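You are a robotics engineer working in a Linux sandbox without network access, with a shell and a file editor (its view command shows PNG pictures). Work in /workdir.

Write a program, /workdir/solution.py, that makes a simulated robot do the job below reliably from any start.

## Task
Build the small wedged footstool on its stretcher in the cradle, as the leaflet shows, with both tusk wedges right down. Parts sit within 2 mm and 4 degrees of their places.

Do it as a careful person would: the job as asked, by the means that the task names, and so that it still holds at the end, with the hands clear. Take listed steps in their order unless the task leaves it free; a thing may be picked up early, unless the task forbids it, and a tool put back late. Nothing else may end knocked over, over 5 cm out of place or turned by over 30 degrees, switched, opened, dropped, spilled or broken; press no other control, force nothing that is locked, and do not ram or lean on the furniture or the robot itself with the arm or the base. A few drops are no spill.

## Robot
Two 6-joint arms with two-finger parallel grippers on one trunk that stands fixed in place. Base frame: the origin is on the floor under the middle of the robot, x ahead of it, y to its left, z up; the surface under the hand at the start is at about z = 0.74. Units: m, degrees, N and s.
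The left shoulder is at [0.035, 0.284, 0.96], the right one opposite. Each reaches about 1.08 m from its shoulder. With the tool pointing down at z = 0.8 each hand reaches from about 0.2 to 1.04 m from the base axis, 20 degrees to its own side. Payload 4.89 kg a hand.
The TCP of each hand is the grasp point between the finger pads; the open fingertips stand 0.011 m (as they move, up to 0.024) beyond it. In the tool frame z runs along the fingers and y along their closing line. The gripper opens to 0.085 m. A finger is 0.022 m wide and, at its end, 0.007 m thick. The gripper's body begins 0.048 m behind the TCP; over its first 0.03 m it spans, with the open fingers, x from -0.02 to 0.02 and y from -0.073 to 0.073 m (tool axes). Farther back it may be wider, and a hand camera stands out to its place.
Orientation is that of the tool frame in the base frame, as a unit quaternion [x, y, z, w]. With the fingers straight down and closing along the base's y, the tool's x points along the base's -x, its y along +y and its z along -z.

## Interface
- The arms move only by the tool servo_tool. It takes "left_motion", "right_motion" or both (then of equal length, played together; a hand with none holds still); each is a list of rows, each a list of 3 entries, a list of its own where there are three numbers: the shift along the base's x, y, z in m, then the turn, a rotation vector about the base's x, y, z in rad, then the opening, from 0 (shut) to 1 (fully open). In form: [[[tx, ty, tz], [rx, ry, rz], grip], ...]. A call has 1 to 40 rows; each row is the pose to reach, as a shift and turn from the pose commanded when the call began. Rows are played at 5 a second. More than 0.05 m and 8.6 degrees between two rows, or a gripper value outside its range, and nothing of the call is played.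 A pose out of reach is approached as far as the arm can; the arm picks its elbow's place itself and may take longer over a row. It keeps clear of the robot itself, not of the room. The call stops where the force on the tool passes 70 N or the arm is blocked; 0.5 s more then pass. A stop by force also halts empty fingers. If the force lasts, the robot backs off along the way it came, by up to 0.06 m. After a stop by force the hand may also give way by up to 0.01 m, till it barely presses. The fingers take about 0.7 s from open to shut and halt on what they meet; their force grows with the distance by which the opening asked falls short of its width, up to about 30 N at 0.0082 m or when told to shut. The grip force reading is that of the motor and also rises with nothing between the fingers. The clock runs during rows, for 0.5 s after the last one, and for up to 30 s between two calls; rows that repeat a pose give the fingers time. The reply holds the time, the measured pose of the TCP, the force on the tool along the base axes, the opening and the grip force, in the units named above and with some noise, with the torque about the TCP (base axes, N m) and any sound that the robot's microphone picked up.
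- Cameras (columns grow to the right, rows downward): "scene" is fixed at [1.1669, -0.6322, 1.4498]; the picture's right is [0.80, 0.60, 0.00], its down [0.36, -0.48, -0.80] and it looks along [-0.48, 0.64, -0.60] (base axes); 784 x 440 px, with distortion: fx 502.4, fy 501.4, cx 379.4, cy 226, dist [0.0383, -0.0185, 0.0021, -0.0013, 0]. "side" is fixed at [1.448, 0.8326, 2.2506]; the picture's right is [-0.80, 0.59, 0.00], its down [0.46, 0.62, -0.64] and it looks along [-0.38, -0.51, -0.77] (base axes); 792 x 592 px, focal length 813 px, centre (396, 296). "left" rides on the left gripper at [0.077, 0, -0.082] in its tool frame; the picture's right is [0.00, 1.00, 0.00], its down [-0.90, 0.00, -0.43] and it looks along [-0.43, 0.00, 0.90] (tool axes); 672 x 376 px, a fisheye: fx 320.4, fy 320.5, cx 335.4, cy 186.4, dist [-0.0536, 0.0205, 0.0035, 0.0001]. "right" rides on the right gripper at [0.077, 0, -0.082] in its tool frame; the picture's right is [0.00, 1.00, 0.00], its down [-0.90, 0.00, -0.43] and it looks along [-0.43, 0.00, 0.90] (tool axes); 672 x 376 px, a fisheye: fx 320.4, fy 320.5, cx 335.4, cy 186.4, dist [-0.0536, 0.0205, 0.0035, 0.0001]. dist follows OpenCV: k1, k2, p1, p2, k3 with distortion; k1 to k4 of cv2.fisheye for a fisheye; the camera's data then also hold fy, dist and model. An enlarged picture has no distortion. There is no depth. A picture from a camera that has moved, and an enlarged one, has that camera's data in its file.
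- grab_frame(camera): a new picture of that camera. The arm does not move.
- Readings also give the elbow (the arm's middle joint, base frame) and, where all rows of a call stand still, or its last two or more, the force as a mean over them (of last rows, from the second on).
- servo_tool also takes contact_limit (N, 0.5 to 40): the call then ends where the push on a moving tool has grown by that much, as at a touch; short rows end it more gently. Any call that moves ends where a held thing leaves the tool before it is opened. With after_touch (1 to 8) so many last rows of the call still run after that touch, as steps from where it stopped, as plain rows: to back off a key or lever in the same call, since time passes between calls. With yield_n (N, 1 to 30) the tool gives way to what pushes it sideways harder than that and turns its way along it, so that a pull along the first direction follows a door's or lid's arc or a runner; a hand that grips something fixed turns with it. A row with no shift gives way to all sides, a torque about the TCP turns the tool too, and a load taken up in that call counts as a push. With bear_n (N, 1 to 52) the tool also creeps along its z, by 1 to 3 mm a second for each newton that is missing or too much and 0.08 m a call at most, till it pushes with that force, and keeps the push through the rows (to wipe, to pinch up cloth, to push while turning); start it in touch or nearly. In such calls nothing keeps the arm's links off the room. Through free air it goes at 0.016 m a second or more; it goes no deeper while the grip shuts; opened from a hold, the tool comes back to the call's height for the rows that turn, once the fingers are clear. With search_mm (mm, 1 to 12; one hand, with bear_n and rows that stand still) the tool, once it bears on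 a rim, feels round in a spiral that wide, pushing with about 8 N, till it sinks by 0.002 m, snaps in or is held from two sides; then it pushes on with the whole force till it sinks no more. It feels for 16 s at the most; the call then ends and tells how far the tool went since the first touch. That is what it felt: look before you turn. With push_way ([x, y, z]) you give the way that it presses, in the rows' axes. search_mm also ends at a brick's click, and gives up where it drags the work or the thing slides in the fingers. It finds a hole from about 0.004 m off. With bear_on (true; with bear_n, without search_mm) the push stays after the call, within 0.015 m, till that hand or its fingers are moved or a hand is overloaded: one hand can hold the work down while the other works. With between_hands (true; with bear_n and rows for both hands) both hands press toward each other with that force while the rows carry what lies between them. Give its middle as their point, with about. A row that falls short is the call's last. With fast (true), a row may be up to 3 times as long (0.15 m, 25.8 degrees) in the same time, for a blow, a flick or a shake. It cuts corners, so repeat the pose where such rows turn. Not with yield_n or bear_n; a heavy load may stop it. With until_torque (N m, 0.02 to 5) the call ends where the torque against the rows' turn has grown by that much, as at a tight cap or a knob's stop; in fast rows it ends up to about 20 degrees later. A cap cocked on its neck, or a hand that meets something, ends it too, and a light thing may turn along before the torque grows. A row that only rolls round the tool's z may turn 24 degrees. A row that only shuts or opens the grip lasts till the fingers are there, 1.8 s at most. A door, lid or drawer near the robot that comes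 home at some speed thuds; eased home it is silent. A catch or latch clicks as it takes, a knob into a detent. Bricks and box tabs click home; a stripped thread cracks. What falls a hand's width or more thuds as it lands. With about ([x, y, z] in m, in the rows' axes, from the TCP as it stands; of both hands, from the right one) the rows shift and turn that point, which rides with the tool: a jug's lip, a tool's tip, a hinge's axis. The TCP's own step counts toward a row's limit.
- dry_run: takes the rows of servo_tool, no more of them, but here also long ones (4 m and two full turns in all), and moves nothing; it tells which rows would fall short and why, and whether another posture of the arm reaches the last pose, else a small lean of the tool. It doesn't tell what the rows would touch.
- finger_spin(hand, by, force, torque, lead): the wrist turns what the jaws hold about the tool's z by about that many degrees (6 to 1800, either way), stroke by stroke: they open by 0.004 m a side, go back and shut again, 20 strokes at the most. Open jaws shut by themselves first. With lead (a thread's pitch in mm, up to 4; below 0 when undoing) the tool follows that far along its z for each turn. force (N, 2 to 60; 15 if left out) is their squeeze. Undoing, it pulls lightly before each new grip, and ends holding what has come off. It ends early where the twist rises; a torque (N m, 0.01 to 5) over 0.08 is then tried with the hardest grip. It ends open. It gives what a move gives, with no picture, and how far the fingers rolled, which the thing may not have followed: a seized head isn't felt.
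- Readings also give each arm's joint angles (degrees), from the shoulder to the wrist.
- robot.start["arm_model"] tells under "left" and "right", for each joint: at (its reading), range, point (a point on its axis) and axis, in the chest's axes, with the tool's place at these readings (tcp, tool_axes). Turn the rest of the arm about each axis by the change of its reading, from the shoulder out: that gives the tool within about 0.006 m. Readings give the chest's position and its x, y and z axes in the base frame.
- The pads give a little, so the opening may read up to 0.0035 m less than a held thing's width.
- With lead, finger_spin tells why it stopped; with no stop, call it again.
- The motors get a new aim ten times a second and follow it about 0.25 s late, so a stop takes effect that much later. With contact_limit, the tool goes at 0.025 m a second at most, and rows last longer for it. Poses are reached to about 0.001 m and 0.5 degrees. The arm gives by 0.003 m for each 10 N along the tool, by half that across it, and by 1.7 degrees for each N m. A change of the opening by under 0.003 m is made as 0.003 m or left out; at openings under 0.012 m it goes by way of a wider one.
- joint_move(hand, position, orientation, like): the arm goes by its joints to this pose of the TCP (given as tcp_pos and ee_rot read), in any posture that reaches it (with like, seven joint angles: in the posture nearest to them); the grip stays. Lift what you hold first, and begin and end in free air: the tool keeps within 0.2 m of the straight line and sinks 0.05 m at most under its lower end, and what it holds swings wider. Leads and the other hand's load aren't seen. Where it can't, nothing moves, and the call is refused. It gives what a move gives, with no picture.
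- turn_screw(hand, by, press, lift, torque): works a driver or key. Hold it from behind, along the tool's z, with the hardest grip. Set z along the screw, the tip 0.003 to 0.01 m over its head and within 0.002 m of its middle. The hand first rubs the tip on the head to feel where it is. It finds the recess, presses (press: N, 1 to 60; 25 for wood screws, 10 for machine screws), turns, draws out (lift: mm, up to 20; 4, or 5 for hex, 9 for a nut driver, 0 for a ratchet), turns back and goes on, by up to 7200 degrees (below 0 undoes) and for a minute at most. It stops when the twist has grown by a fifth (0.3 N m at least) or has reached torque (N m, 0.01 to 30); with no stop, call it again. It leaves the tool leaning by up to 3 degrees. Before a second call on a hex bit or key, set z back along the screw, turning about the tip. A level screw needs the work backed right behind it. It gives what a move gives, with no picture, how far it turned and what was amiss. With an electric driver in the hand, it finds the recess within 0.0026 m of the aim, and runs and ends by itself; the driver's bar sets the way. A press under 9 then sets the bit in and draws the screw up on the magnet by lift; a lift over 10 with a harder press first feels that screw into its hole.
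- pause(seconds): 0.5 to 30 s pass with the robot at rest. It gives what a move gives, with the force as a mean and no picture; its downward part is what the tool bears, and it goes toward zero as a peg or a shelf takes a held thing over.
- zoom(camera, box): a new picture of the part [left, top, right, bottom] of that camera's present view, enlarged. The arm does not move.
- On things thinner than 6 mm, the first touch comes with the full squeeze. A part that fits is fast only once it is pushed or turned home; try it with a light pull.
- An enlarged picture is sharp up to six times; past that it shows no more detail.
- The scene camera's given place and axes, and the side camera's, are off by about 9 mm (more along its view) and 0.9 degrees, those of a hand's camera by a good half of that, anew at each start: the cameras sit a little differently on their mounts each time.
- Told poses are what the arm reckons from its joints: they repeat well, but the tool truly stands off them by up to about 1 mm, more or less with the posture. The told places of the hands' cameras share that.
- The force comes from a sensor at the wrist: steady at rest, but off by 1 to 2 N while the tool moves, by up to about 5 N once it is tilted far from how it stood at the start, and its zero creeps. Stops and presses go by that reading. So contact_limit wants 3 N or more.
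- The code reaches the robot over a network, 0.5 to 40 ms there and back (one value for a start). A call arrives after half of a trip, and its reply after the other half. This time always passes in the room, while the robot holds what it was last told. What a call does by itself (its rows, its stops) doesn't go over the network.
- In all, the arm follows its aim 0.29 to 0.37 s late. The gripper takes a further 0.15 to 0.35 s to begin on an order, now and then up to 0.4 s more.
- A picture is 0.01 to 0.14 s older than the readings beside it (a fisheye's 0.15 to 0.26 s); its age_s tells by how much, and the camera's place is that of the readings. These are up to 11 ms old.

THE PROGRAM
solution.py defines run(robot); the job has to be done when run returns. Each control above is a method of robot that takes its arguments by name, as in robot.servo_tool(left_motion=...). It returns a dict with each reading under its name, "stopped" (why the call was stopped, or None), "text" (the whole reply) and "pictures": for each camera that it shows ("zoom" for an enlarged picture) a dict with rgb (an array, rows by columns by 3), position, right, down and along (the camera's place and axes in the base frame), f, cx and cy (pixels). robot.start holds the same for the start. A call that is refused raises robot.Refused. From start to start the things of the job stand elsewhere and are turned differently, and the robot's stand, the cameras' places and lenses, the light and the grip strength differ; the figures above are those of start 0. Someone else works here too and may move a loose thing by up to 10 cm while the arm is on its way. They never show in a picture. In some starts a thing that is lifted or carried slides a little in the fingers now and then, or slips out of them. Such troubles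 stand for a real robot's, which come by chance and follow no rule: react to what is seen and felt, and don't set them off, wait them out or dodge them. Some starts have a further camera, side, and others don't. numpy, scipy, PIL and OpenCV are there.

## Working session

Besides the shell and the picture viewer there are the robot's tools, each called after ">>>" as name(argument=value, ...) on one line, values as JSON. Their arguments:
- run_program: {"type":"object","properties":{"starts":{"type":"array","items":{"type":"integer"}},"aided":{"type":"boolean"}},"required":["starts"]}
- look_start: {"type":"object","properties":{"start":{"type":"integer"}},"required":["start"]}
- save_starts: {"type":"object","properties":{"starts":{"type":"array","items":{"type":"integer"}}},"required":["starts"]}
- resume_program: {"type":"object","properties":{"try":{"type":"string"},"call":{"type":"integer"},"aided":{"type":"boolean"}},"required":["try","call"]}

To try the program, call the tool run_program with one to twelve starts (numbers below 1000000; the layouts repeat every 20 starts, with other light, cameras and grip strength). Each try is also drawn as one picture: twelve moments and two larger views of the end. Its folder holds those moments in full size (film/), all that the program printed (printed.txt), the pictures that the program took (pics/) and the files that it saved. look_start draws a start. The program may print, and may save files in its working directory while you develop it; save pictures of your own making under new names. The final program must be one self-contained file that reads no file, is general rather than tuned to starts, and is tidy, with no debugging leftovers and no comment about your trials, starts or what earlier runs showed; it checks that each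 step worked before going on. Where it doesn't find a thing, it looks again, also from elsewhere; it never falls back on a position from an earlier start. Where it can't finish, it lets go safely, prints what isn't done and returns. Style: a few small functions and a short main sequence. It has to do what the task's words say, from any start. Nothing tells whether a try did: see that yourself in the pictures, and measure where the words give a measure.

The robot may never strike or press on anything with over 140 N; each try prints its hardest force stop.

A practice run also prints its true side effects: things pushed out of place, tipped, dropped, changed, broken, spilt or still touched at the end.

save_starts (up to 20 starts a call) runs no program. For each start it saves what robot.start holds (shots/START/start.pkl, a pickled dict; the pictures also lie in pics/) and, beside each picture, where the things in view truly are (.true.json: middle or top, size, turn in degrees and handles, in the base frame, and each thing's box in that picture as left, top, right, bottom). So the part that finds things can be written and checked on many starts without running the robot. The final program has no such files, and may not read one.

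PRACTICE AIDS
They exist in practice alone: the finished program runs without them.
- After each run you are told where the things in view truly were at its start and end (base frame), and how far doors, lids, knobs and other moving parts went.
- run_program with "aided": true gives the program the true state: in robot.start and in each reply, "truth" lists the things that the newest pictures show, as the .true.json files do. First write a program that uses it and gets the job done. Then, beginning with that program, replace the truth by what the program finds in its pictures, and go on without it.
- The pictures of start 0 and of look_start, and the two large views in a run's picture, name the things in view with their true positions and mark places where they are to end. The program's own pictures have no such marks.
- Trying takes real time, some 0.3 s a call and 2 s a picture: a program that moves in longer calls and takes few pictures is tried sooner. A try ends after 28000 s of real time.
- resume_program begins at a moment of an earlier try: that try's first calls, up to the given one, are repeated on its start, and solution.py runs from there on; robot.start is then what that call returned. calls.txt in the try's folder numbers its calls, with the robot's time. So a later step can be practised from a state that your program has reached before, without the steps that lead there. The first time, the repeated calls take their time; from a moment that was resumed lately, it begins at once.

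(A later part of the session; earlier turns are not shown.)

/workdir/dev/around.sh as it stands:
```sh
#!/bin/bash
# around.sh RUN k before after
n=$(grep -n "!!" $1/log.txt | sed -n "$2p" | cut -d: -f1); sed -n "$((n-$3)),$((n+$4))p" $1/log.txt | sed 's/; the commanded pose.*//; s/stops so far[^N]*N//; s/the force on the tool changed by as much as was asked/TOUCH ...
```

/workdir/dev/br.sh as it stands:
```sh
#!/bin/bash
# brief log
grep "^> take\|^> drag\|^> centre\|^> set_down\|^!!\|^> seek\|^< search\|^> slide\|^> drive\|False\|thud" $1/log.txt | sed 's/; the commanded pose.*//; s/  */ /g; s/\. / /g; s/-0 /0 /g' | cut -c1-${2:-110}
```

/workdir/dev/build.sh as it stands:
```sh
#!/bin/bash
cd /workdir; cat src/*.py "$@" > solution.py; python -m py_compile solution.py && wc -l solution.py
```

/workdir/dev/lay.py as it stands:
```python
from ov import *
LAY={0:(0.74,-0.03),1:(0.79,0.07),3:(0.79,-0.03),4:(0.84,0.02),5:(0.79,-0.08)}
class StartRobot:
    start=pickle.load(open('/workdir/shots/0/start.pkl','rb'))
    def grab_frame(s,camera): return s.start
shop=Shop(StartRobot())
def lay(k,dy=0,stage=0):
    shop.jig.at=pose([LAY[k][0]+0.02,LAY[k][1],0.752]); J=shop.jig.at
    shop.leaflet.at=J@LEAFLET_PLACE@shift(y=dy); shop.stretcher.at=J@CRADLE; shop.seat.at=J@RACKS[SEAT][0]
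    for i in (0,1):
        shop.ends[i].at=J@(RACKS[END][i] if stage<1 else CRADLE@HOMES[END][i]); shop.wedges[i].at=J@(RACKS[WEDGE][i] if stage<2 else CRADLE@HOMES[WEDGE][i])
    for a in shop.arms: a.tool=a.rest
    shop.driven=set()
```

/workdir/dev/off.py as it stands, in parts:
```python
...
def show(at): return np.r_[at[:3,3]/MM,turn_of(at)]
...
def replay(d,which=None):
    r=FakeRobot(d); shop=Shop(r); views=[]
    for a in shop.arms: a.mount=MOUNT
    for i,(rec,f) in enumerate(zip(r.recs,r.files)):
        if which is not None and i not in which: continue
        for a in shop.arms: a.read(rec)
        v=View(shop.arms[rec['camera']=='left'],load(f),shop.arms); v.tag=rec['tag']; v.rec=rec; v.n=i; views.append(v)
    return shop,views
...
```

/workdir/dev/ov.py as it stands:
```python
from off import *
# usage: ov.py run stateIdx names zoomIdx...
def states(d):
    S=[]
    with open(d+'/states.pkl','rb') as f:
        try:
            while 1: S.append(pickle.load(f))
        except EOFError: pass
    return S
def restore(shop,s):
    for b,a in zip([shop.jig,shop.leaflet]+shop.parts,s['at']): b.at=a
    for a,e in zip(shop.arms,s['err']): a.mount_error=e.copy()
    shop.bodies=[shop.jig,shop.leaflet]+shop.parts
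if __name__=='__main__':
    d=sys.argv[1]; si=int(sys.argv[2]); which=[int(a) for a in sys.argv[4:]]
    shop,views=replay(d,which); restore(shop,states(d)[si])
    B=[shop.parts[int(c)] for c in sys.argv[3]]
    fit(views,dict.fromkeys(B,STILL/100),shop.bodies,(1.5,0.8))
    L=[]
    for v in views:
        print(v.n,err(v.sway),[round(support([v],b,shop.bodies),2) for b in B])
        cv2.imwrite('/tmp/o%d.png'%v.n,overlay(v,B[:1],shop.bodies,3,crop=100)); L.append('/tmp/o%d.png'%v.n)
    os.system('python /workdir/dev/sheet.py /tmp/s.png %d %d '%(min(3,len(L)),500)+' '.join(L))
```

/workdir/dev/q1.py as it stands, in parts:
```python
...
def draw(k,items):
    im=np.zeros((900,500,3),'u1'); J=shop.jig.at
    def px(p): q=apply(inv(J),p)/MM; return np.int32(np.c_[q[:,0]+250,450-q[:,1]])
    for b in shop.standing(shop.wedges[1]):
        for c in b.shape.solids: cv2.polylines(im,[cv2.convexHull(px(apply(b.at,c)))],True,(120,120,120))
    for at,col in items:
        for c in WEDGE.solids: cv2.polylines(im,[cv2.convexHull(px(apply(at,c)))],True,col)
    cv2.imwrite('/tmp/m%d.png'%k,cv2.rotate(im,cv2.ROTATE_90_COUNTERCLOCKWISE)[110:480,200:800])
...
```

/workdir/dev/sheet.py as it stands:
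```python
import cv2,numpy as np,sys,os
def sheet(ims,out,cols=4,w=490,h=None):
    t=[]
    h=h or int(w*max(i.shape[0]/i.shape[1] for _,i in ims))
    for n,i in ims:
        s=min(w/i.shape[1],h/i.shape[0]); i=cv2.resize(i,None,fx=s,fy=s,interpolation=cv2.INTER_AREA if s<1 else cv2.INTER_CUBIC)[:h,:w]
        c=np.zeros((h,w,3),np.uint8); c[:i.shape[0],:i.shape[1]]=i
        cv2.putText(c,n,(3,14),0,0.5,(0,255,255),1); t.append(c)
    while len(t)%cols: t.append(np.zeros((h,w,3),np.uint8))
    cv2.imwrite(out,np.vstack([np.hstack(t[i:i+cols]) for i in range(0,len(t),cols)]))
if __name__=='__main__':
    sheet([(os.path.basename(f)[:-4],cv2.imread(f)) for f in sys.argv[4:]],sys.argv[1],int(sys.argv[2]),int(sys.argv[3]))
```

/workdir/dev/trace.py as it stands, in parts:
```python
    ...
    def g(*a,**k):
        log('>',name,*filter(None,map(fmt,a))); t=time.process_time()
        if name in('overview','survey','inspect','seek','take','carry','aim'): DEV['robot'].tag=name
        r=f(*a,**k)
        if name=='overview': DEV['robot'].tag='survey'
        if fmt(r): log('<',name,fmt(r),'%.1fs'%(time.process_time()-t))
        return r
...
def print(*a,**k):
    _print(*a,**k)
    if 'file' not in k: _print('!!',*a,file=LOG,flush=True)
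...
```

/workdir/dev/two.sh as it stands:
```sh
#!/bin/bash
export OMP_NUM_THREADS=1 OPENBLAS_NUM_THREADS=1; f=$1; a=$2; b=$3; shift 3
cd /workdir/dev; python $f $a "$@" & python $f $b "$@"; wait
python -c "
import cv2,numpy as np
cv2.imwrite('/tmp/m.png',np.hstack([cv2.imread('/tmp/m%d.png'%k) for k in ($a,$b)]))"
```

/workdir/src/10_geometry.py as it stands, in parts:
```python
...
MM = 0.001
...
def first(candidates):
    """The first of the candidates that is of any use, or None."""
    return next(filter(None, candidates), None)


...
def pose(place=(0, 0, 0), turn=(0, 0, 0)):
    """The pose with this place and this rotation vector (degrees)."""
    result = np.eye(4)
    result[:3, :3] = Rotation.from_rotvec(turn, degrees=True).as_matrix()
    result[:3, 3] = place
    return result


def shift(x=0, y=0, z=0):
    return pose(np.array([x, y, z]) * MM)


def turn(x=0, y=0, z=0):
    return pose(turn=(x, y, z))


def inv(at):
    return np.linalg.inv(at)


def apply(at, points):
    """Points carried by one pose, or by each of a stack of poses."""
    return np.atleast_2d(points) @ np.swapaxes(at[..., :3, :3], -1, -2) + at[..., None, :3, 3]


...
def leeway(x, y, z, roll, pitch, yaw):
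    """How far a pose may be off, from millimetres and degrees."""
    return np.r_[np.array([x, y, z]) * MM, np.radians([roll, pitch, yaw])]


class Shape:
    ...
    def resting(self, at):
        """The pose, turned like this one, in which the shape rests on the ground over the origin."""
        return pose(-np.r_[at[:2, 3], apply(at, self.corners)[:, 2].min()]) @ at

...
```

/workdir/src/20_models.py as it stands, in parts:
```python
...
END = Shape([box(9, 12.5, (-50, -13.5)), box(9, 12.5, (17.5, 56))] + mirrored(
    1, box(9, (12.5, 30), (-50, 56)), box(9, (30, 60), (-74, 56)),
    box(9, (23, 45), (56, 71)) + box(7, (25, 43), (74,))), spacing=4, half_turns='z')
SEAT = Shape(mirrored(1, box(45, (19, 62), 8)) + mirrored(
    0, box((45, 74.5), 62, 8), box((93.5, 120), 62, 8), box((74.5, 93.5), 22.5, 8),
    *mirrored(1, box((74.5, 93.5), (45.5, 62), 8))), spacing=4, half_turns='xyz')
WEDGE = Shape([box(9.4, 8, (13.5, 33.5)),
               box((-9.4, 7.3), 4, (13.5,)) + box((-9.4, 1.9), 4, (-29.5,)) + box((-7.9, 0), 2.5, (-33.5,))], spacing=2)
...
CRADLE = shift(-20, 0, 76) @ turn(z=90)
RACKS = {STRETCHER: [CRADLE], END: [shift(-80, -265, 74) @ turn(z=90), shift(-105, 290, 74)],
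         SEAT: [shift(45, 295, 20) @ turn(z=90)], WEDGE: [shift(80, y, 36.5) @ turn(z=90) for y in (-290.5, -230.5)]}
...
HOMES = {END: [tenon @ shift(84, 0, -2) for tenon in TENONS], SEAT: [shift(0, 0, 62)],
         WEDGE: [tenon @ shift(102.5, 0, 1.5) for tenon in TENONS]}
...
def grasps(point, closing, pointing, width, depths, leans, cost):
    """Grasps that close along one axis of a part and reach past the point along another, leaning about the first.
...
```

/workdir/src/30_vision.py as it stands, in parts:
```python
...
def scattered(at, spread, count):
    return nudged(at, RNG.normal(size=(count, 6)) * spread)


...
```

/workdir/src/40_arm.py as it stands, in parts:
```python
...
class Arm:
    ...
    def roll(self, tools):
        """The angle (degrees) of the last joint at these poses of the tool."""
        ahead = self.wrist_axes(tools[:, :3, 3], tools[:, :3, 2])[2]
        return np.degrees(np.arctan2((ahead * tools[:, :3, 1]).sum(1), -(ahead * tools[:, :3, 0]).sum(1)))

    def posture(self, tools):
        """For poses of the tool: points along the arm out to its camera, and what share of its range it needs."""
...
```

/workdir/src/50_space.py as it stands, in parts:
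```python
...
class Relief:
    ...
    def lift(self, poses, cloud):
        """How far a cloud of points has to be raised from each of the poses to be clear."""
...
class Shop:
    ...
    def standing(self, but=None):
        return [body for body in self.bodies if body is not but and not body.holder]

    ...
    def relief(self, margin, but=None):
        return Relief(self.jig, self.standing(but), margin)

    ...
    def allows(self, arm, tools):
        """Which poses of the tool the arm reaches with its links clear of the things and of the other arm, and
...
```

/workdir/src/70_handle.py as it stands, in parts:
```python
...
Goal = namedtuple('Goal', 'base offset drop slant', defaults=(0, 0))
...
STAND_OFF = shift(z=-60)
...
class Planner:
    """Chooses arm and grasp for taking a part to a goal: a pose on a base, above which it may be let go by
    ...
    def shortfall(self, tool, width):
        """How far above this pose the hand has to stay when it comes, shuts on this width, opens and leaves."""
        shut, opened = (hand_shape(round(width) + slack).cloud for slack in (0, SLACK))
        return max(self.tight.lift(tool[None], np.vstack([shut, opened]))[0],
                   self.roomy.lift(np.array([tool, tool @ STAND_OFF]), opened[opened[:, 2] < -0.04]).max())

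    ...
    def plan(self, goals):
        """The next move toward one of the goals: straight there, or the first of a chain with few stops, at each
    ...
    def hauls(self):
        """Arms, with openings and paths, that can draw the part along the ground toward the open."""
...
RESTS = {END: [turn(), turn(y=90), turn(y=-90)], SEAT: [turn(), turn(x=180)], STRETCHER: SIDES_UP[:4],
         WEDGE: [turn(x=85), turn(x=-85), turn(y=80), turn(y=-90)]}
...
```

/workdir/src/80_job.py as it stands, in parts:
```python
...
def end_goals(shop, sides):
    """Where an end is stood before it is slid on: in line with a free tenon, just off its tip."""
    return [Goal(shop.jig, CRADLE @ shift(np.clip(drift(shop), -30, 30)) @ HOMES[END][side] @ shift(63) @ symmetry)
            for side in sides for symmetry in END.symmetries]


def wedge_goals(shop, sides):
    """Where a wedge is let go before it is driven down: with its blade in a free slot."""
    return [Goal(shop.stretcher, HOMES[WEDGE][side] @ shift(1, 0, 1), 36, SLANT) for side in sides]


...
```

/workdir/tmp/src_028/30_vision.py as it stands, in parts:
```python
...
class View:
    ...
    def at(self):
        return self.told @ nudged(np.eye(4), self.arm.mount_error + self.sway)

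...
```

View /tmp/m.png

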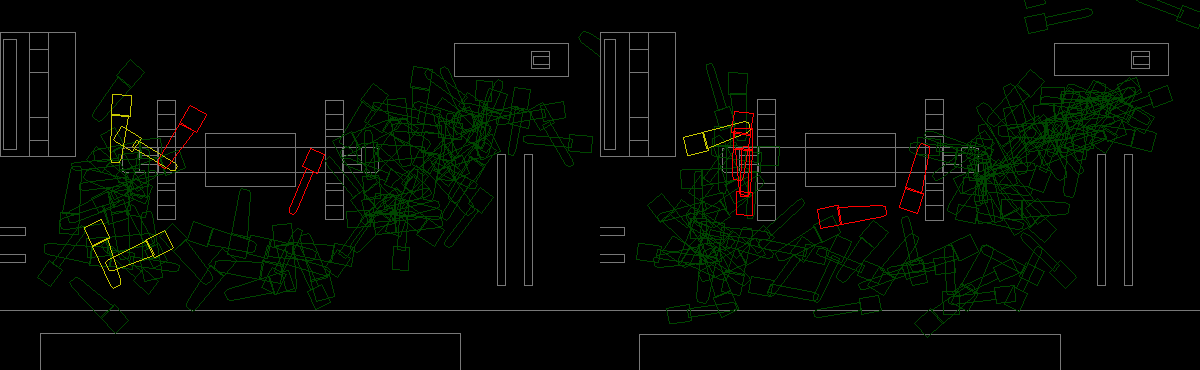

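```bash
cd /workdir/dev && cat > q7.py <<'E'
# ideal run-through of the recovery of fallen ends and seats
from q1 import *
MEMO={}; _costs=Planner.costs; _stops=Planner.stops
def key(s): return b''.join(b.at.tobytes() for b in shop.standing(s.part))
def costs(s,at,drop=0):
    k=key(s),at.tobytes(),drop
    if k not in MEMO: MEMO[k]=_costs(s,at,drop)
    return MEMO[k].copy()
def stops(s):
    if key(s) not in MEMO: MEMO[key(s)]=list(_stops(s))
    return MEMO[key(s)]
Planner.costs=costs; Planner.stops=stops
k=int(sys.argv[1]); T0=time.time(); tally={}; R=np.random.default_rng(k); worst=0
while time.time()-T0<float(sys.argv[2]):
    kind=R.choice(['e0','e1','seat']); lay(k,0,2 if kind=='seat' else 0); J=shop.jig.at
    if kind=='e1': shop.ends[0].at=shop.stretcher.at@HOMES[END][0]
    w={'e0':shop.ends[0],'e1':shop.ends[1],'seat':shop.seat}[kind]
    for _ in range(3000):
        p={'e0':(-50,-200),'e1':(-60,210),'seat':(20,230)}[kind]+R.normal(size=2)*45
        L=J@shift(*p)@w.shape.resting(turn(z=R.uniform(0,360) if kind!='seat' else 90+R.normal()*25)@RESTS[w.shape][R.integers(len(RESTS[w.shape]))])
        up=shop.relief(0,w).lift(L[None],w.shape.cloud)[0]
        if up<(0.015 if abs(L[2,2])<0.5 or kind=='seat' else 0.001): break
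    w.at=pose(Z*up)@L; seq=''; trail=[]
    goals=[Goal(shop.stretcher,HOMES[SEAT][0]@s) for s in SEAT.symmetries] if kind=='seat' else end_goals(shop,{0,1} if kind=='e0' else {1})
    while len(seq)<7:
        t=time.time(); P=Planner(shop,w); p=P.plan(goals); trail.append(show(inv(J)@w.at).round())
        if p:
            if any(p.goal is g for g in goals): seq+='S'; break
            seq+='r'; w.at=scattered(p.goal.base.at@p.goal.offset,leeway(1.5,1.5,0,0,0,2),1)[0]
        else:
            h=first(P.hauls())
            if not h: seq+='X'; break
            seq+='d'; w.at=h[2][-1]@inv(h[2][0])@w.at
        worst=max(worst,time.time()-t)
    tally[str(kind)+seq]=tally.get(str(kind)+seq,0)+1
    if len(seq)>3 or seq[-1]!='S': print(k,kind,seq,*trail[:3],round(time.time()-t),flush=True)
print(k,sorted(tally.items()),'worst',round(worst)); draw(k,[])
E
./two.sh q7.py 4 0 480
```

```text
4 e1 rrrS [-105.  202.   23.  -22.   88.   22.] [-108. -360.    9.   -4.   90.    4.] [-109.  119.    9.   73.   67.  -73.] 0
4 [('e0S', 360), ('e0rS', 277), ('e1S', 517), ('e1dS', 1), ('e1drS', 2), ('e1rS', 180), ('e1rrS', 3), ('e1rrrS', 1), ('seatS', 617), ('seatdS', 3)] worst 27
0 [('e0S', 484), ('e0rS', 271), ('e1S', 605), ('e1rS', 142), ('seatS', 772)] worst 7
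```

```bash
cd /workdir && dev/build.sh dev/rec.py dev/trace.py; awk 'length>120' src/*.py; rm -rf runs/028_start304/pics; df -h /workdir | tail -1
```

```text
1504 solution.py
/dev/vda        252G  4.9G   77G   6% /
```

>>> run_program(starts=[304,307,303,321,224,344,364,384,341,361,345,340])

```text
start 304: the program ran to its end; ended at 4884 s after 1456 calls; force stops 0; side effects: none; picture: runs/031_start304/film.png
truly, at the start (base frame, m): stool end middle [0.78, -0.245, 0.826], turned 90.0 degrees; stool end middle [0.755, 0.31, 0.826], turned -180.0 degrees; tusk wedge middle [0.94, -0.27, 0.788], turned 90.0 degrees; tusk wedge middle [0.94, -0.21, 0.788], turned 90.0 degrees; stool seat middle [0.905, 0.315, 0.772], turned 90.0 degrees; footstool leaflet middle [0.572, 0.02, 0.873], turned 90.0 degrees; stool stretcher middle [0.84, 0.02, 0.828], turned 90.0 degrees
truly, at the end (base frame, m): stool end middle [0.839, -0.065, 0.826], turned 90.0 degrees; stool end middle [0.839, 0.104, 0.826], turned -90.0 degrees; tusk wedge middle [0.84, 0.123, 0.83], turned 90.0 degrees; tusk wedge middle [0.84, -0.084, 0.829], turned -90.0 degrees; stool seat middle [0.84, 0.02, 0.89], turned 90.0 degrees
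Mishap: stopped in row 15 (right hand): the held thing left the tool; the commanded pose is now the measured one
Mishap: the work makes no headway
Mishap: stopped in row 8 (right hand): the held thing left the tool; the commanded pose is now the measured one
Mishap: stopped in row 11 (left hand): the held thing left the tool; the commanded pose is now the measured one
Mishap: stopped in row 13 (left hand): the held thing left the tool; the commanded pose is now the measured one
The footstool is built.
time 4883.6 pictures 356 cpu 1424

start 307: the program ran to its end; ended at 1696 s after 621 calls; force stops 0; side effects: none; picture: runs/031_start307/film.png
truly, at the start (base frame, m): stool end middle [0.73, -0.345, 0.826], turned 90.0 degrees; stool end middle [0.705, 0.21, 0.826], turned -180.0 degrees; tusk wedge middle [0.89, -0.37, 0.788], turned 90.0 degrees; tusk wedge middle [0.89, -0.31, 0.788], turned 90.0 degrees; stool seat middle [0.855, 0.215, 0.772], turned 90.0 degrees; footstool leaflet middle [0.522, -0.08, 0.873], turned 90.0 degrees; stool stretcher middle [0.79, -0.08, 0.828], turned 90.0 degrees
truly, at the end (base frame, m): stool end middle [0.79, -0.165, 0.826], turned 90.0 degrees; stool end middle [0.789, 0.004, 0.826], turned 90.0 degrees; tusk wedge middle [0.79, -0.184, 0.829], turned -91.0 degrees; tusk wedge middle [0.79, 0.023, 0.829], turned 90.0 degrees; stool seat middle [0.79, -0.08, 0.89], turned 90.0 degrees; footstool leaflet middle [0.522, -0.08, 0.873], turned 90.0 degrees
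Mishap: stopped in row 17 (right hand): the held thing left the tool; the commanded pose is now the measured one
Mishap: stopped in row 19 (right hand): the held thing left the tool; the commanded pose is now the measured one
The footstool is built.
time 1696.2 pictures 191 cpu 251

start 303: the program ran to its end; ended at 939 s after 369 calls; force stops 0; side effects: none; picture: runs/031_start303/film.png
truly, at the start (base frame, m): stool end middle [0.73, -0.295, 0.826], turned 90.0 degrees; stool end middle [0.705, 0.26, 0.826], turned -180.0 degrees; tusk wedge middle [0.89, -0.32, 0.788], turned 90.0 degrees; tusk wedge middle [0.89, -0.26, 0.788], turned 90.0 degrees; stool seat middle [0.855, 0.265, 0.772], turned 90.0 degrees; footstool leaflet middle [0.527, -0.034, 0.873], turned 90.0 degrees; stool stretcher middle [0.79, -0.03, 0.828], turned 90.0 degrees
truly, at the end (base frame, m): stool end middle [0.79, -0.115, 0.826], turned 90.0 degrees; stool end middle [0.79, 0.054, 0.826], turned 90.0 degrees; tusk wedge middle [0.79, -0.134, 0.829], turned -90.0 degrees; tusk wedge middle [0.791, 0.073, 0.829], turned 90.0 degrees; stool seat middle [0.79, -0.031, 0.89], turned 90.0 degrees
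Mishap: stopped in row 4 (right hand): the held thing left the tool; the commanded pose is now the measured one
The footstool is built.
time 938.5 pictures 108 cpu 98

start 321: the program ran to its end; ended at 857 s after 323 calls; force stops 0; side effects: none; picture: runs/031_start321/film.png
truly, at the start (base frame, m): stool end middle [0.73, -0.195, 0.826], turned 90.0 degrees; stool end middle [0.705, 0.36, 0.826], turned -180.0 degrees; tusk wedge middle [0.89, -0.22, 0.788], turned 90.0 degrees; tusk wedge middle [0.89, -0.16, 0.788], turned 90.0 degrees; stool seat middle [0.855, 0.365, 0.772], turned 90.0 degrees; footstool leaflet middle [0.522, 0.07, 0.873], turned 90.0 degrees
truly, at the end (base frame, m): stool end middle [0.79, -0.015, 0.826], turned 90.0 degrees; stool end middle [0.791, 0.153, 0.826], turned -90.0 degrees; tusk wedge middle [0.791, 0.172, 0.829], turned 89.0 degrees; tusk wedge middle [0.79, -0.034, 0.829], turned -90.0 degrees; stool seat middle [0.79, 0.07, 0.89], turned 90.0 degrees; footstool leaflet middle [0.522, 0.07, 0.873], turned 90.0 degrees
The footstool is built.
time 856.6 pictures 91 cpu 76

start 224: the program ran to its end; ended at 1890 s after 697 calls; force stops 0; side effects: none; picture: runs/031_start224/film.png
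truly, at the start (base frame, m): stool end middle [0.78, -0.245, 0.826], turned 90.0 degrees; stool end middle [0.755, 0.31, 0.826], turned -180.0 degrees; tusk wedge middle [0.94, -0.27, 0.788], turned 90.0 degrees; tusk wedge middle [0.94, -0.21, 0.788], turned 90.0 degrees; stool seat middle [0.905, 0.315, 0.772], turned 90.0 degrees; footstool leaflet middle [0.572, 0.02, 0.873], turned 90.0 degrees; stool stretcher middle [0.84, 0.02, 0.828], turned 90.0 degrees; footstool jig board middle [0.86, 0.02, 0.783], turned 90.0 degrees
truly, at the end (base frame, m): stool end middle [0.84, -0.064, 0.826], turned 90.0 degrees; stool end middle [0.839, 0.105, 0.826], turned 90.0 degrees; tusk wedge middle [0.841, -0.083, 0.829], turned -90.0 degrees; tusk wedge middle [0.839, 0.123, 0.829], turned 90.0 degrees; stool seat middle [0.839, 0.021, 0.89], turned 91.0 degrees
Mishap: stopped in row 13 (right hand): the held thing left the tool; the commanded pose is now the measured one
Mishap: stopped in row 7 (right hand): the held thing left the tool; the commanded pose is now the measured one
The footstool is built.
time 1889.7 pictures 201 cpu 254

start 344: the program ran to its end; ended at 862 s after 338 calls; force stops 0; side effects: none; picture: runs/031_start344/film.png
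truly, at the start (base frame, m): stool end middle [0.78, -0.245, 0.826], turned 90.0 degrees; stool end middle [0.755, 0.31, 0.826], turned -180.0 degrees; tusk wedge middle [0.94, -0.27, 0.788], turned 90.0 degrees; tusk wedge middle [0.94, -0.21, 0.788], turned 90.0 degrees; stool seat middle [0.905, 0.315, 0.772], turned 90.0 degrees; footstool leaflet middle [0.572, 0.02, 0.873], turned 90.0 degrees; stool stretcher middle [0.84, 0.02, 0.828], turned 90.0 degrees
truly, at the end (base frame, m): stool end middle [0.839, -0.064, 0.826], turned 90.0 degrees; stool end middle [0.84, 0.105, 0.826], turned 90.0 degrees; tusk wedge middle [0.84, -0.083, 0.829], turned -90.0 degrees; tusk wedge middle [0.841, 0.124, 0.829], turned 91.0 degrees; stool seat middle [0.84, 0.021, 0.89], turned 90.0 degrees
The footstool is built.
time 862.4 pictures 95 cpu 80

start 364: the program ran to its end; ended at 798 s after 315 calls; force stops 0; side effects: none; picture: runs/031_start364/film.png
truly, at the start (base frame, m): stool end middle [0.78, -0.245, 0.826], turned 90.0 degrees; stool end middle [0.755, 0.31, 0.826], turned -180.0 degrees; tusk wedge middle [0.94, -0.27, 0.788], turned 90.0 degrees; tusk wedge middle [0.94, -0.21, 0.788], turned 90.0 degrees; stool seat middle [0.905, 0.315, 0.772], turned 90.0 degrees; footstool leaflet middle [0.572, 0.02, 0.873], turned 90.0 degrees
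truly, at the end (base frame, m): stool end middle [0.839, -0.063, 0.826], turned 90.0 degrees; stool end middle [0.84, 0.105, 0.826], turned 90.0 degrees; tusk wedge middle [0.84, -0.082, 0.829], turned -91.0 degrees; tusk wedge middle [0.84, 0.124, 0.829], turned 91.0 degrees; stool seat middle [0.839, 0.021, 0.89], turned 90.0 degrees
The footstool is built.
time 798.4 pictures 90 cpu 76

start 384: the program ran to its end; ended at 839 s after 326 calls; force stops 0; side effects: none; picture: runs/031_start384/film.png
truly, at the start (base frame, m): stool end middle [0.78, -0.245, 0.826], turned 90.0 degrees; stool end middle [0.755, 0.31, 0.826], turned -180.0 degrees; tusk wedge middle [0.94, -0.27, 0.788], turned 90.0 degrees; tusk wedge middle [0.94, -0.21, 0.788], turned 90.0 degrees; stool seat middle [0.905, 0.315, 0.772], turned 90.0 degrees; footstool leaflet middle [0.572, 0.02, 0.873], turned 90.0 degrees
truly, at the end (base frame, m): stool end middle [0.84, -0.064, 0.826], turned 90.0 degrees; stool end middle [0.84, 0.104, 0.826], turned 89.0 degrees; tusk wedge middle [0.839, -0.083, 0.829], turned -89.0 degrees; tusk wedge middle [0.841, 0.123, 0.829], turned 89.0 degrees; stool seat middle [0.84, 0.02, 0.89], turned 90.0 degrees
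The footstool is built.
time 838.6 pictures 92 cpu 76

start 341: the program ran to its end; ended at 778 s after 313 calls; force stops 0; side effects: none; picture: runs/031_start341/film.png
truly, at the start (base frame, m): stool end middle [0.73, -0.195, 0.826], turned 90.0 degrees; stool end middle [0.705, 0.36, 0.826], turned -180.0 degrees; tusk wedge middle [0.89, -0.22, 0.788], turned 90.0 degrees; tusk wedge middle [0.89, -0.16, 0.788], turned 90.0 degrees; stool seat middle [0.855, 0.365, 0.772], turned 90.0 degrees; footstool leaflet middle [0.522, 0.07, 0.873], turned 90.0 degrees; stool stretcher middle [0.79, 0.07, 0.828], turned 90.0 degrees
truly, at the end (base frame, m): stool end middle [0.789, -0.016, 0.826], turned 90.0 degrees; stool end middle [0.79, 0.153, 0.826], turned 90.0 degrees; tusk wedge middle [0.791, 0.172, 0.829], turned 90.0 degrees; tusk wedge middle [0.789, -0.034, 0.829], turned -90.0 degrees; stool seat middle [0.789, 0.069, 0.89], turned 90.0 degrees; footstool leaflet middle [0.522, 0.07, 0.873], turned 90.0 degrees
The footstool is built.
time 777.7 pictures 91 cpu 76

start 361: the program ran to its end; ended at 811 s after 314 calls; force stops 0; side effects: none; picture: runs/031_start361/film.png
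truly, at the start (base frame, m): stool end middle [0.73, -0.195, 0.826], turned 90.0 degrees; stool end middle [0.705, 0.36, 0.826], turned -180.0 degrees; tusk wedge middle [0.89, -0.22, 0.788], turned 90.0 degrees; tusk wedge middle [0.89, -0.16, 0.788], turned 90.0 degrees; stool seat middle [0.855, 0.365, 0.772], turned 90.0 degrees; stool stretcher middle [0.79, 0.07, 0.828], turned 90.0 degrees; footstool leaflet middle [0.522, 0.07, 0.873], turned 90.0 degrees
truly, at the end (base frame, m): stool end middle [0.79, -0.014, 0.826], turned 90.0 degrees; stool end middle [0.789, 0.155, 0.826], turned -90.0 degrees; tusk wedge middle [0.789, 0.174, 0.829], turned 90.0 degrees; tusk wedge middle [0.79, -0.033, 0.829], turned -89.0 degrees; stool seat middle [0.79, 0.071, 0.89], turned 90.0 degrees; footstool leaflet middle [0.522, 0.07, 0.873], turned 90.0 degrees
The footstool is built.
time 810.9 pictures 90 cpu 77

start 345: the program ran to its end; ended at 1286 s after 473 calls; force stops 0; side effects: none; picture: runs/031_start345/film.png
truly, at the start (base frame, m): stool end middle [0.73, -0.345, 0.826], turned 90.0 degrees; stool end middle [0.705, 0.21, 0.826], turned -180.0 degrees; tusk wedge middle [0.89, -0.37, 0.788], turned 90.0 degrees; tusk wedge middle [0.89, -0.31, 0.788], turned 90.0 degrees; stool seat middle [0.855, 0.215, 0.772], turned 90.0 degrees; footstool leaflet middle [0.522, -0.08, 0.873], turned 90.0 degrees
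truly, at the end (base frame, m): stool end middle [0.79, -0.164, 0.826], turned 90.0 degrees; stool end middle [0.789, 0.005, 0.826], turned 90.0 degrees; tusk wedge middle [0.79, 0.024, 0.829], turned 90.0 degrees; tusk wedge middle [0.79, -0.183, 0.829], turned -90.0 degrees; stool seat middle [0.789, -0.079, 0.89], turned 90.0 degrees; footstool leaflet middle [0.522, -0.08, 0.873], turned 90.0 degrees
Mishap: stopped in row 20 (right hand): the held thing left the tool; the commanded pose is now the measured one
The footstool is built.
time 1286.2 pictures 141 cpu 168

start 340: the program ran to its end; ended at 1253 s after 474 calls; force stops 0; side effects: none; picture: runs/031_start340/film.png
truly, at the start (base frame, m): stool end middle [0.68, -0.295, 0.826], turned 90.0 degrees; stool end middle [0.655, 0.26, 0.826], turned -180.0 degrees; tusk wedge middle [0.84, -0.32, 0.788], turned 90.0 degrees; tusk wedge middle [0.84, -0.26, 0.788], turned 90.0 degrees; stool seat middle [0.805, 0.265, 0.772], turned 90.0 degrees; footstool leaflet middle [0.475, -0.025, 0.873], turned 90.0 degrees; stool stretcher middle [0.74, -0.03, 0.828], turned 90.0 degrees; footstool jig board middle [0.76, -0.03, 0.783], turned 90.0 degrees
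truly, at the end (base frame, m): stool end middle [0.74, -0.115, 0.826], turned 90.0 degrees; stool end middle [0.74, 0.054, 0.826], turned -90.0 degrees; tusk wedge middle [0.74, -0.134, 0.829], turned -90.0 degrees; tusk wedge middle [0.74, 0.073, 0.829], turned 90.0 degrees; stool seat middle [0.74, -0.031, 0.89], turned 90.0 degrees
Mishap: the wedge is not in the hand as it should be
The footstool is built.
time 1252.8 pictures 140 cpu 171
```

```bash
cd /workdir && dev/br.sh runs/031_start304 | grep -v "search\|seek" | sed -n '9,200p' | sed 's/> //; s/wedge //; s/set_down/  ->/; s/grasp//; s/goal//' | awk '/^  ->/{print p $0; p=""; next} {if(p) print p; p=$0} END{print p}'; dev/around.sh runs/031_start340 1 22 8 | grep -v ZOOM
```

```text
take right ([ 5 0 41 180 0 0.] w16 c0)  -> right (stretcher [-104 0 2 0 0 180.])
!! Mishap: stopped in row 15 (right hand): the held thing left the tool
drag wedge
drag wedge
drag wedge
drag wedge
drag wedge
drag wedge
drag wedge
drag wedge
drag wedge
drag wedge
drag wedge
drag wedge
drag wedge
drag wedge
drag wedge
drag wedge
drag wedge
drag wedge
drag wedge
drag wedge
!! Mishap: the work makes no headway
drag wedge
drag wedge
drag wedge
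drag wedge
drag wedge
drag wedge
drag wedge
drag wedge
drag wedge
drag wedge
drag wedge
drag wedge
drag wedge
drag wedge
drag wedge
take right ([-20 0 31 147 0 103.] w16 c38)  -> right (jig [ -70 -320 7 104 21 -124.])
take right ([ -7 0 43 0 160 -0.] w16 c38)  -> right (jig [ 80 -290 38 0 0 90.])
take right ([ 2 0 41 179 0 16.] w16 c2)  -> right (stretcher [-104 0 2 0 0 180.])
drive_wedge 0
take right ([ 0 8 46 116 116 -21.] w18.7 c32)
 3786.3 right 22 4 [725.7 101.8 993.6] F [1.3, -0.4, 0.9] gap 0.0 27.8 heard: thud stopped in row 8 (right han
!! Mishap: stopped in row 8 (right hand): the held thing left the tool
take left ([-17 0 30 147 0 103.] w16 c32)  -> left (jig [-130 160 7 -62 62 74.])
take left ([-18 0 24 127 0 127.] w16 c38)  -> left (jig [-130 -140 7 62 62 -74.])
!! Mishap: stopped in row 11 (left hand): the held thing left the tool
take left ([-18 0 24 127 0 127.] w16 c38)  -> left (jig [-130 -140 7 62 62 -74.])
take right ([-17 0 40 166 0 69.] w16 c38)  -> right (jig [ 80 -230 38 0 0 90.])
take right ([ 0 8 46 116 116 -21.] w18.7 c32)  -> right (stretcher [104 0 2 0 0 0.])
drive_wedge 1
take left seat ([ 0 40 7 0 180 0.] w43 c0)  -> left seat (stretcher [ 0 0 62 0 0 0.])
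!! Mishap: stopped in row 13 (left hand): the held thing left the tool
take left seat ([ 0 40 7 0 180 0.] w43 c0)  -> left seat (stretcher [ 0 0 62 0 0 0.])
centre 0
!! The footstool is built.
!! time 4883.6 pictures 356 cpu 1424
 414.3 right 17 [ 630.7 -304.4 1042.4] F [0.5, -0.7, -0.6] gap 0.0852 0.1
 fit wedge 4 sup 0.82 moved [ 0.4 -0.6 -0.2 -0. -0. 0.2] 
> take right wedge grasp([ 8. 0. 41. 179. -0. -16.] w16 c2)
 420.1 right 22 [ 822.4 -248.3 901.9] F [0.5, -0.7, -0.2] gap 0.0852 0.1
 421.8 right 5 [ 840.9 -243.6 889.1] F [-0.4, -1.8, 0.2] gap 0.0852 0.1
 fit wedge 1 sup 0.85 moved [-0.2 0.2 -0. -0. 0. -0. ] 
 423.9 right 3 [ 840.9 -243.6 889.2] F [-0.1, -1.5, 0.1] gap 0.026 0.1
 427.8 right 16 5 [ 840.3 -253.7 827.8] F [-0.1, -1.2, 1.0] gap 0.026 0.1
 429.1 right 3 [ 840.2 -253.7 829.1] F [-0.5, -0.6, 0.3] gap 0.026 0.1
 430.8 right 3 [ 840.2 -253.7 829.1] F [-0.5, -0.7, 0.3] gap 0.016 41.8
> carry right wedge
 439.0 right 22 4 [ 757.2 -226.9 847.2] F [0.0, -0.8, 0.3] gap 0.016 41.3
 442.0 right 8 4 [ 711. -212.2 846.5] F [-0.5, -1.3, 0.4] gap 0.016 42.1
 fit wedge held 4 sup 0.74 moved [-0.7 0.1 0.6 0.4 0. 0.4] 
 fit wedge held 1 sup 0.61 moved [ -0.6 -0. 0.3 30.1 -0.9 177.4] 
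 446.9 right 14 4 [ 635.7 -186.9 843.6] F [-0.2, -0.4, 2.6] gap 0.0 33.9 stopped in row 14 (right hand): TOUCH
 fit wedge held 4 sup 0.23 moved [-0.4 0. -0.4 -0. -0.2 0. ] 
 fit wedge held 4 sup 0.25 moved [-5.2 0. 9. 0. -0.8 -0. ] 
!! Mishap: the wedge is not in the hand as it should be
> stand_clear
 450.1 right 10 [ 635.3 -187.3 902.4] F [0.2, -1.0, 0.2] gap 0.0 34.1
 455.2 right 22 [ 530.2 -420.1 1100.6] F [-0.1, -0.2, 0.2] gap 0.0 33.9
 456.3 right 2 [ 530.3 -419.9 1100.4] F [-0.1, -0.1, 0.1] gap 0.0 33.4
 458.3 right 3 [ 530.3 -420. 1100.4] F [-0.2, 0.1, 0.4] gap 0.0852 0.0
> survey
> overview
 460.4 right 7 [ 666.9 -281.2 1129.8] F [0.1, -0.7, 0.2] gap 0.0852 0.0
```

```bash
cd /workdir/dev && cat > /tmp/r.py <<'E'
from ov import *
d='/workdir/runs/031_start304'
shop,views=replay(d,[]); S=states(d)
for k in range(5,42,3):
    restore(shop,S[k]); w=min(shop.wedges,key=lambda w:w.at[2,3]); print(k,show(inv(shop.jig.at)@w.at).round(1),w.at[2,:3])
_c=Planner.cheapest
def c(s,o,g):
    r=_c(s,o,g); print('  ',show(inv(shop.jig.at)@o).round(),show(g[0].offset).round(),bool(r)); return r
Planner.cheapest=c
for k in (8,):
    restore(shop,S[k])
    for a in shop.arms: a.tool=a.rest
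    w=min(shop.wedges,key=lambda w:w.at[2,3]); w.tries=k-5
    p=Planner(shop,w); goals=wedge_goals(shop,{0,1}); print(np.isfinite(p.costs(w.at)).sum())
    print(bool(p.plan(goals)), shop.arms[0].base, shop.jig.at[:3,3])
E
PYTHONPATH=.:$PYTHONPATH python /tmp/r.py | (head -36; echo; tail -2)
```

```text
5 [ -55.  -137.6    6.5  -90.3   38.2  107.1] [-0.99 -0.    0.17]
8 [ -89.8 -202.6    7.   -88.9   40.6  106.7] [-0.98  0.02  0.17]
11 [-114.1 -216.3    6.8  -88.    40.9  104.3] [-0.99  0.    0.17]
14 [-120.7 -185.9    6.9  -88.3   40.4  104.8] [-0.99 -0.    0.17]
17 [-113.1 -215.3    6.9  -86.4   43.1  103.7] [-0.99  0.02  0.17]
20 [-108.4 -195.     6.9  -87.2   41.2  103.5] [-0.99 -0.    0.17]
23 [ -96.5 -189.9    6.6  -84.8   44.2  100.7] [-0.99  0.    0.17]
26 [ -73.  -215.4    7.3  -84.3   44.1  100. ] [-0.99 -0.    0.17]
29 [ -98.  -187.4    6.9  -83.6   45.    99.4] [-0.99  0.    0.17]
32 [-102.6 -215.4    7.   -85.    43.2  100.3] [-0.99 -0.01  0.17]
35 [-106.  -191.4    7.4  -85.1   43.7  101.3] [-0.99  0.    0.17]
38 [-125.4 -213.2    7.4  -86.    43.1  102.6] [-0.99  0.01  0.17]
41 [ -69.5 -319.9    6.9  103.3   21.8 -122.8] [-0.99 -0.    0.17]
28
   [ -90. -203.    7.  -89.   41.  107.] [-104.    0.    2.    0.    0.  180.] False
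False [ 0.06 -0.42  0.96] [0.86 0.02 0.75]
```

```bash
cd /workdir/dev && cat > /tmp/r.py <<'E'
from lay import *
for k in (4,1):
 for wi in (0,1):
  lay(k,0,1); w=shop.wedges[wi]; P=Planner(shop,w); arm=shop.arms[0]; J=shop.jig.at
  things=cKDTree(np.vstack([apply(b.at,b.shape.cloud) for b in shop.standing()]))
  for name,at in (('P+',J@RACKS[WEDGE][wi]),('P-',J@RACKS[WEDGE][wi]@turn(z=180)),('S0',J@CRADLE@HOMES[WEDGE][0]))[:3-wi]:
    for g in grasps((0,0,23.5),-Y,-Z,16,[3],[28,35],0):
        if g.at[0,3]>0: continue
        T=np.array([at@g.at,at@g.at@STAND_OFF]); L,s=arm.posture(T)
        print(k,wi,name,show(g.at).round(),'strain',s.round(3),'roll',arm.roll(T).round()[0],'y',(-L[...,1]).max().round(2),'berth %.3f'%(things.query(L)[0]-arm.BERTHS)[:,:40].min(),'short %.0f'%(P.shortfall(T[0],16)/MM),shop.allows(arm,T).all())
lay(4,0,1); at=shop.jig.at@shift(0,-350)@WEDGE.resting(turn(z=180)@turn(y=80))
for x in (0,-4):
  for g in grasps((x,0,23.5),-Y,-Z,16,[3],[20,24,28,31,35],0):
    if g.at[0,3]<x: print(x,show(g.at).round(),'%.1f'%(P.shortfall(at@g.at,16)/MM),end='; ')
E
PYTHONPATH=.:$PYTHONPATH python /tmp/r.py | sed 's/  */ /g; s/\. / /g'
```

```text
4 0 P+ [-12 0 41 172 0 54.] strain [0.95 0.96] roll 79.0 y 0.57 berth 0.104 short 0 False
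4 0 P+ [-12 0 41 -0 145 -0.] strain [0.95 0.96] roll -101.0 y 0.57 berth 0.104 short 0 False
4 0 P+ [-10 0 42 175 0 44.] strain [0.95 0.96] roll 82.0 y 0.54 berth 0.099 short 0 True
4 0 P+ [-10 0 42 -0 152 -0.] strain [0.95 0.96] roll -98.0 y 0.54 berth 0.099 short 0 True
4 0 P- [-12 0 41 172 0 54.] strain [1.02 1.04] roll -77.0 y 0.34 berth -0.030 short 0 False
4 0 P- [-12 0 41 -0 145 -0.] strain [1.02 1.04] roll 103.0 y 0.34 berth -0.030 short 0 False
4 0 P- [-10 0 42 175 0 44.] strain [1.01 1.03] roll -80.0 y 0.35 berth -0.031 short 0 False
4 0 P- [-10 0 42 -0 152 -0.] strain [1.01 1.03] roll 100.0 y 0.35 berth -0.031 short 0 False
4 0 S0 [-12 0 41 172 0 54.] strain [1.02 1.05] roll -62.0 y 0.3 berth -0.024 short 45 False
4 0 S0 [-12 0 41 -0 145 -0.] strain [1.02 1.05] roll 118.0 y 0.3 berth -0.024 short 45 False
4 0 S0 [-10 0 42 175 0 44.] strain [1 1.03] roll -65.0 y 0.3 berth 0.012 short 44 False
4 0 S0 [-10 0 42 -0 152 -0.] strain [1 1.03] roll 115.0 y 0.3 berth 0.012 short 44 False
4 1 P+ [-12 0 41 172 0 54.] strain [0.95 0.96] roll 84.0 y 0.52 berth 0.083 short 0 True
4 1 P+ [-12 0 41 -0 145 -0.] strain [0.95 0.96] roll -96.0 y 0.52 berth 0.083 short 0 True
4 1 P+ [-10 0 42 175 0 44.] strain [0.96 0.97] roll 86.0 y 0.49 berth 0.077 short 0 True
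4 1 P+ [-10 0 42 -0 152 -0.] strain [0.96 0.97] roll -94.0 y 0.49 berth 0.077 short 0 True
4 1 P- [-12 0 41 172 0 54.] strain [1.04 1.07] roll -73.0 y 0.32 berth -0.019 short 0 False
4 1 P- [-12 0 41 -0 145 -0.] strain [1.04 1.07] roll 107.0 y 0.32 berth -0.019 short 0 False
4 1 P- [-10 0 42 175 0 44.] strain [1.03 1.05] roll -76.0 y 0.33 berth -0.025 short 0 False
4 1 P- [-10 0 42 -0 152 -0.] strain [1.03 1.05] roll 104.0 y 0.33 berth -0.025 short 0 False
1 0 P+ [-12 0 41 172 0 54.] strain [0.89 0.9 ] roll 83.0 y 0.52 berth 0.145 short 0 True
1 0 P+ [-12 0 41 -0 145 -0.] strain [0.89 0.9 ] roll -97.0 y 0.52 berth 0.145 short 0 True
1 0 P+ [-10 0 42 175 0 44.] strain [0.9 0.91] roll 85.0 y 0.49 berth 0.142 short 0 True
1 0 P+ [-10 0 42 -0 152 -0.] strain [0.9 0.91] roll -95.0 y 0.49 berth 0.142 short 0 True
1 0 P- [-12 0 41 172 0 54.] strain [0.98 1.01] roll -73.0 y 0.32 berth -0.041 short 0 False
1 0 P- [-12 0 41 -0 145 -0.] strain [0.98 1.01] roll 107.0 y 0.32 berth -0.041 short 0 False
1 0 P- [-10 0 42 175 0 44.] strain [0.97 0.99] roll -76.0 y 0.33 berth 0.020 short 0 False
1 0 P- [-10 0 42 -0 152 -0.] strain [0.97 0.99] roll 104.0 y 0.33 berth 0.020 short 0 False
1 0 S0 [-12 0 41 172 0 54.] strain [1 1.04] roll -57.0 y 0.3 berth 0.003 short 45 False
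1 0 S0 [-12 0 41 -0 145 -0.] strain [1 1.04] roll 123.0 y 0.3 berth 0.003 short 45 False
1 0 S0 [-10 0 42 175 0 44.] strain [0.98 1.02] roll -61.0 y 0.3 berth 0.008 short 44 False
1 0 S0 [-10 0 42 -0 152 -0.] strain [0.98 1.02] roll 119.0 y 0.3 berth 0.008 short 44 False
1 1 P+ [-12 0 41 172 0 54.] strain [0.9 0.9] roll 88.0 y 0.47 berth 0.127 short 0 True
1 1 P+ [-12 0 41 -0 145 -0.] strain [0.9 0.9] roll -92.0 y 0.47 berth 0.127 short 0 True
1 1 P+ [-10 0 42 175 0 44.] strain [0.91 0.91] roll 90.0 y 0.44 berth 0.124 short 0 True
1 1 P+ [-10 0 42 -0 152 -0.] strain [0.91 0.91] roll -90.0 y 0.44 berth 0.124 short 0 True
1 1 P- [-12 0 41 172 0 54.] strain [1.01 1.04] roll -68.0 y 0.29 berth -0.048 short 0 False
1 1 P- [-12 0 41 -0 145 -0.] strain [1.01 1.04] roll 112.0 y 0.29 berth -0.048 short 0 False
1 1 P- [-10 0 42 175 0 44.] strain [1 1.02] roll -72.0 y 0.3 berth -0.035 short 0 False
1 1 P- [-10 0 42 -0 152 -0.] strain [1 1.02] roll 108.0 y 0.3 berth -0.035 short 0 False
0 [-12 0 41 172 0 54.] 0.0; 0 [-12 0 41 -0 145 -0.] 0.0; 0 [ -7 0 43 177 0 31.] 33.8; 0 [ -7 0 43 -0 160 -0.] 2.2; 0 [ -8 0 43 176 0 37.] 24.2; 0 [ -8 0 43 -0 156 -0.] 0.0; 0 [-10 0 42 175 0 44.] 14.4; 0 [-10 0 42 -0 152 -0.] 0.0; 0 [-11 0 41 173 0 48.] 7.0; 0 [-11 0 41 -0 149 -0.] 0.0; 
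```

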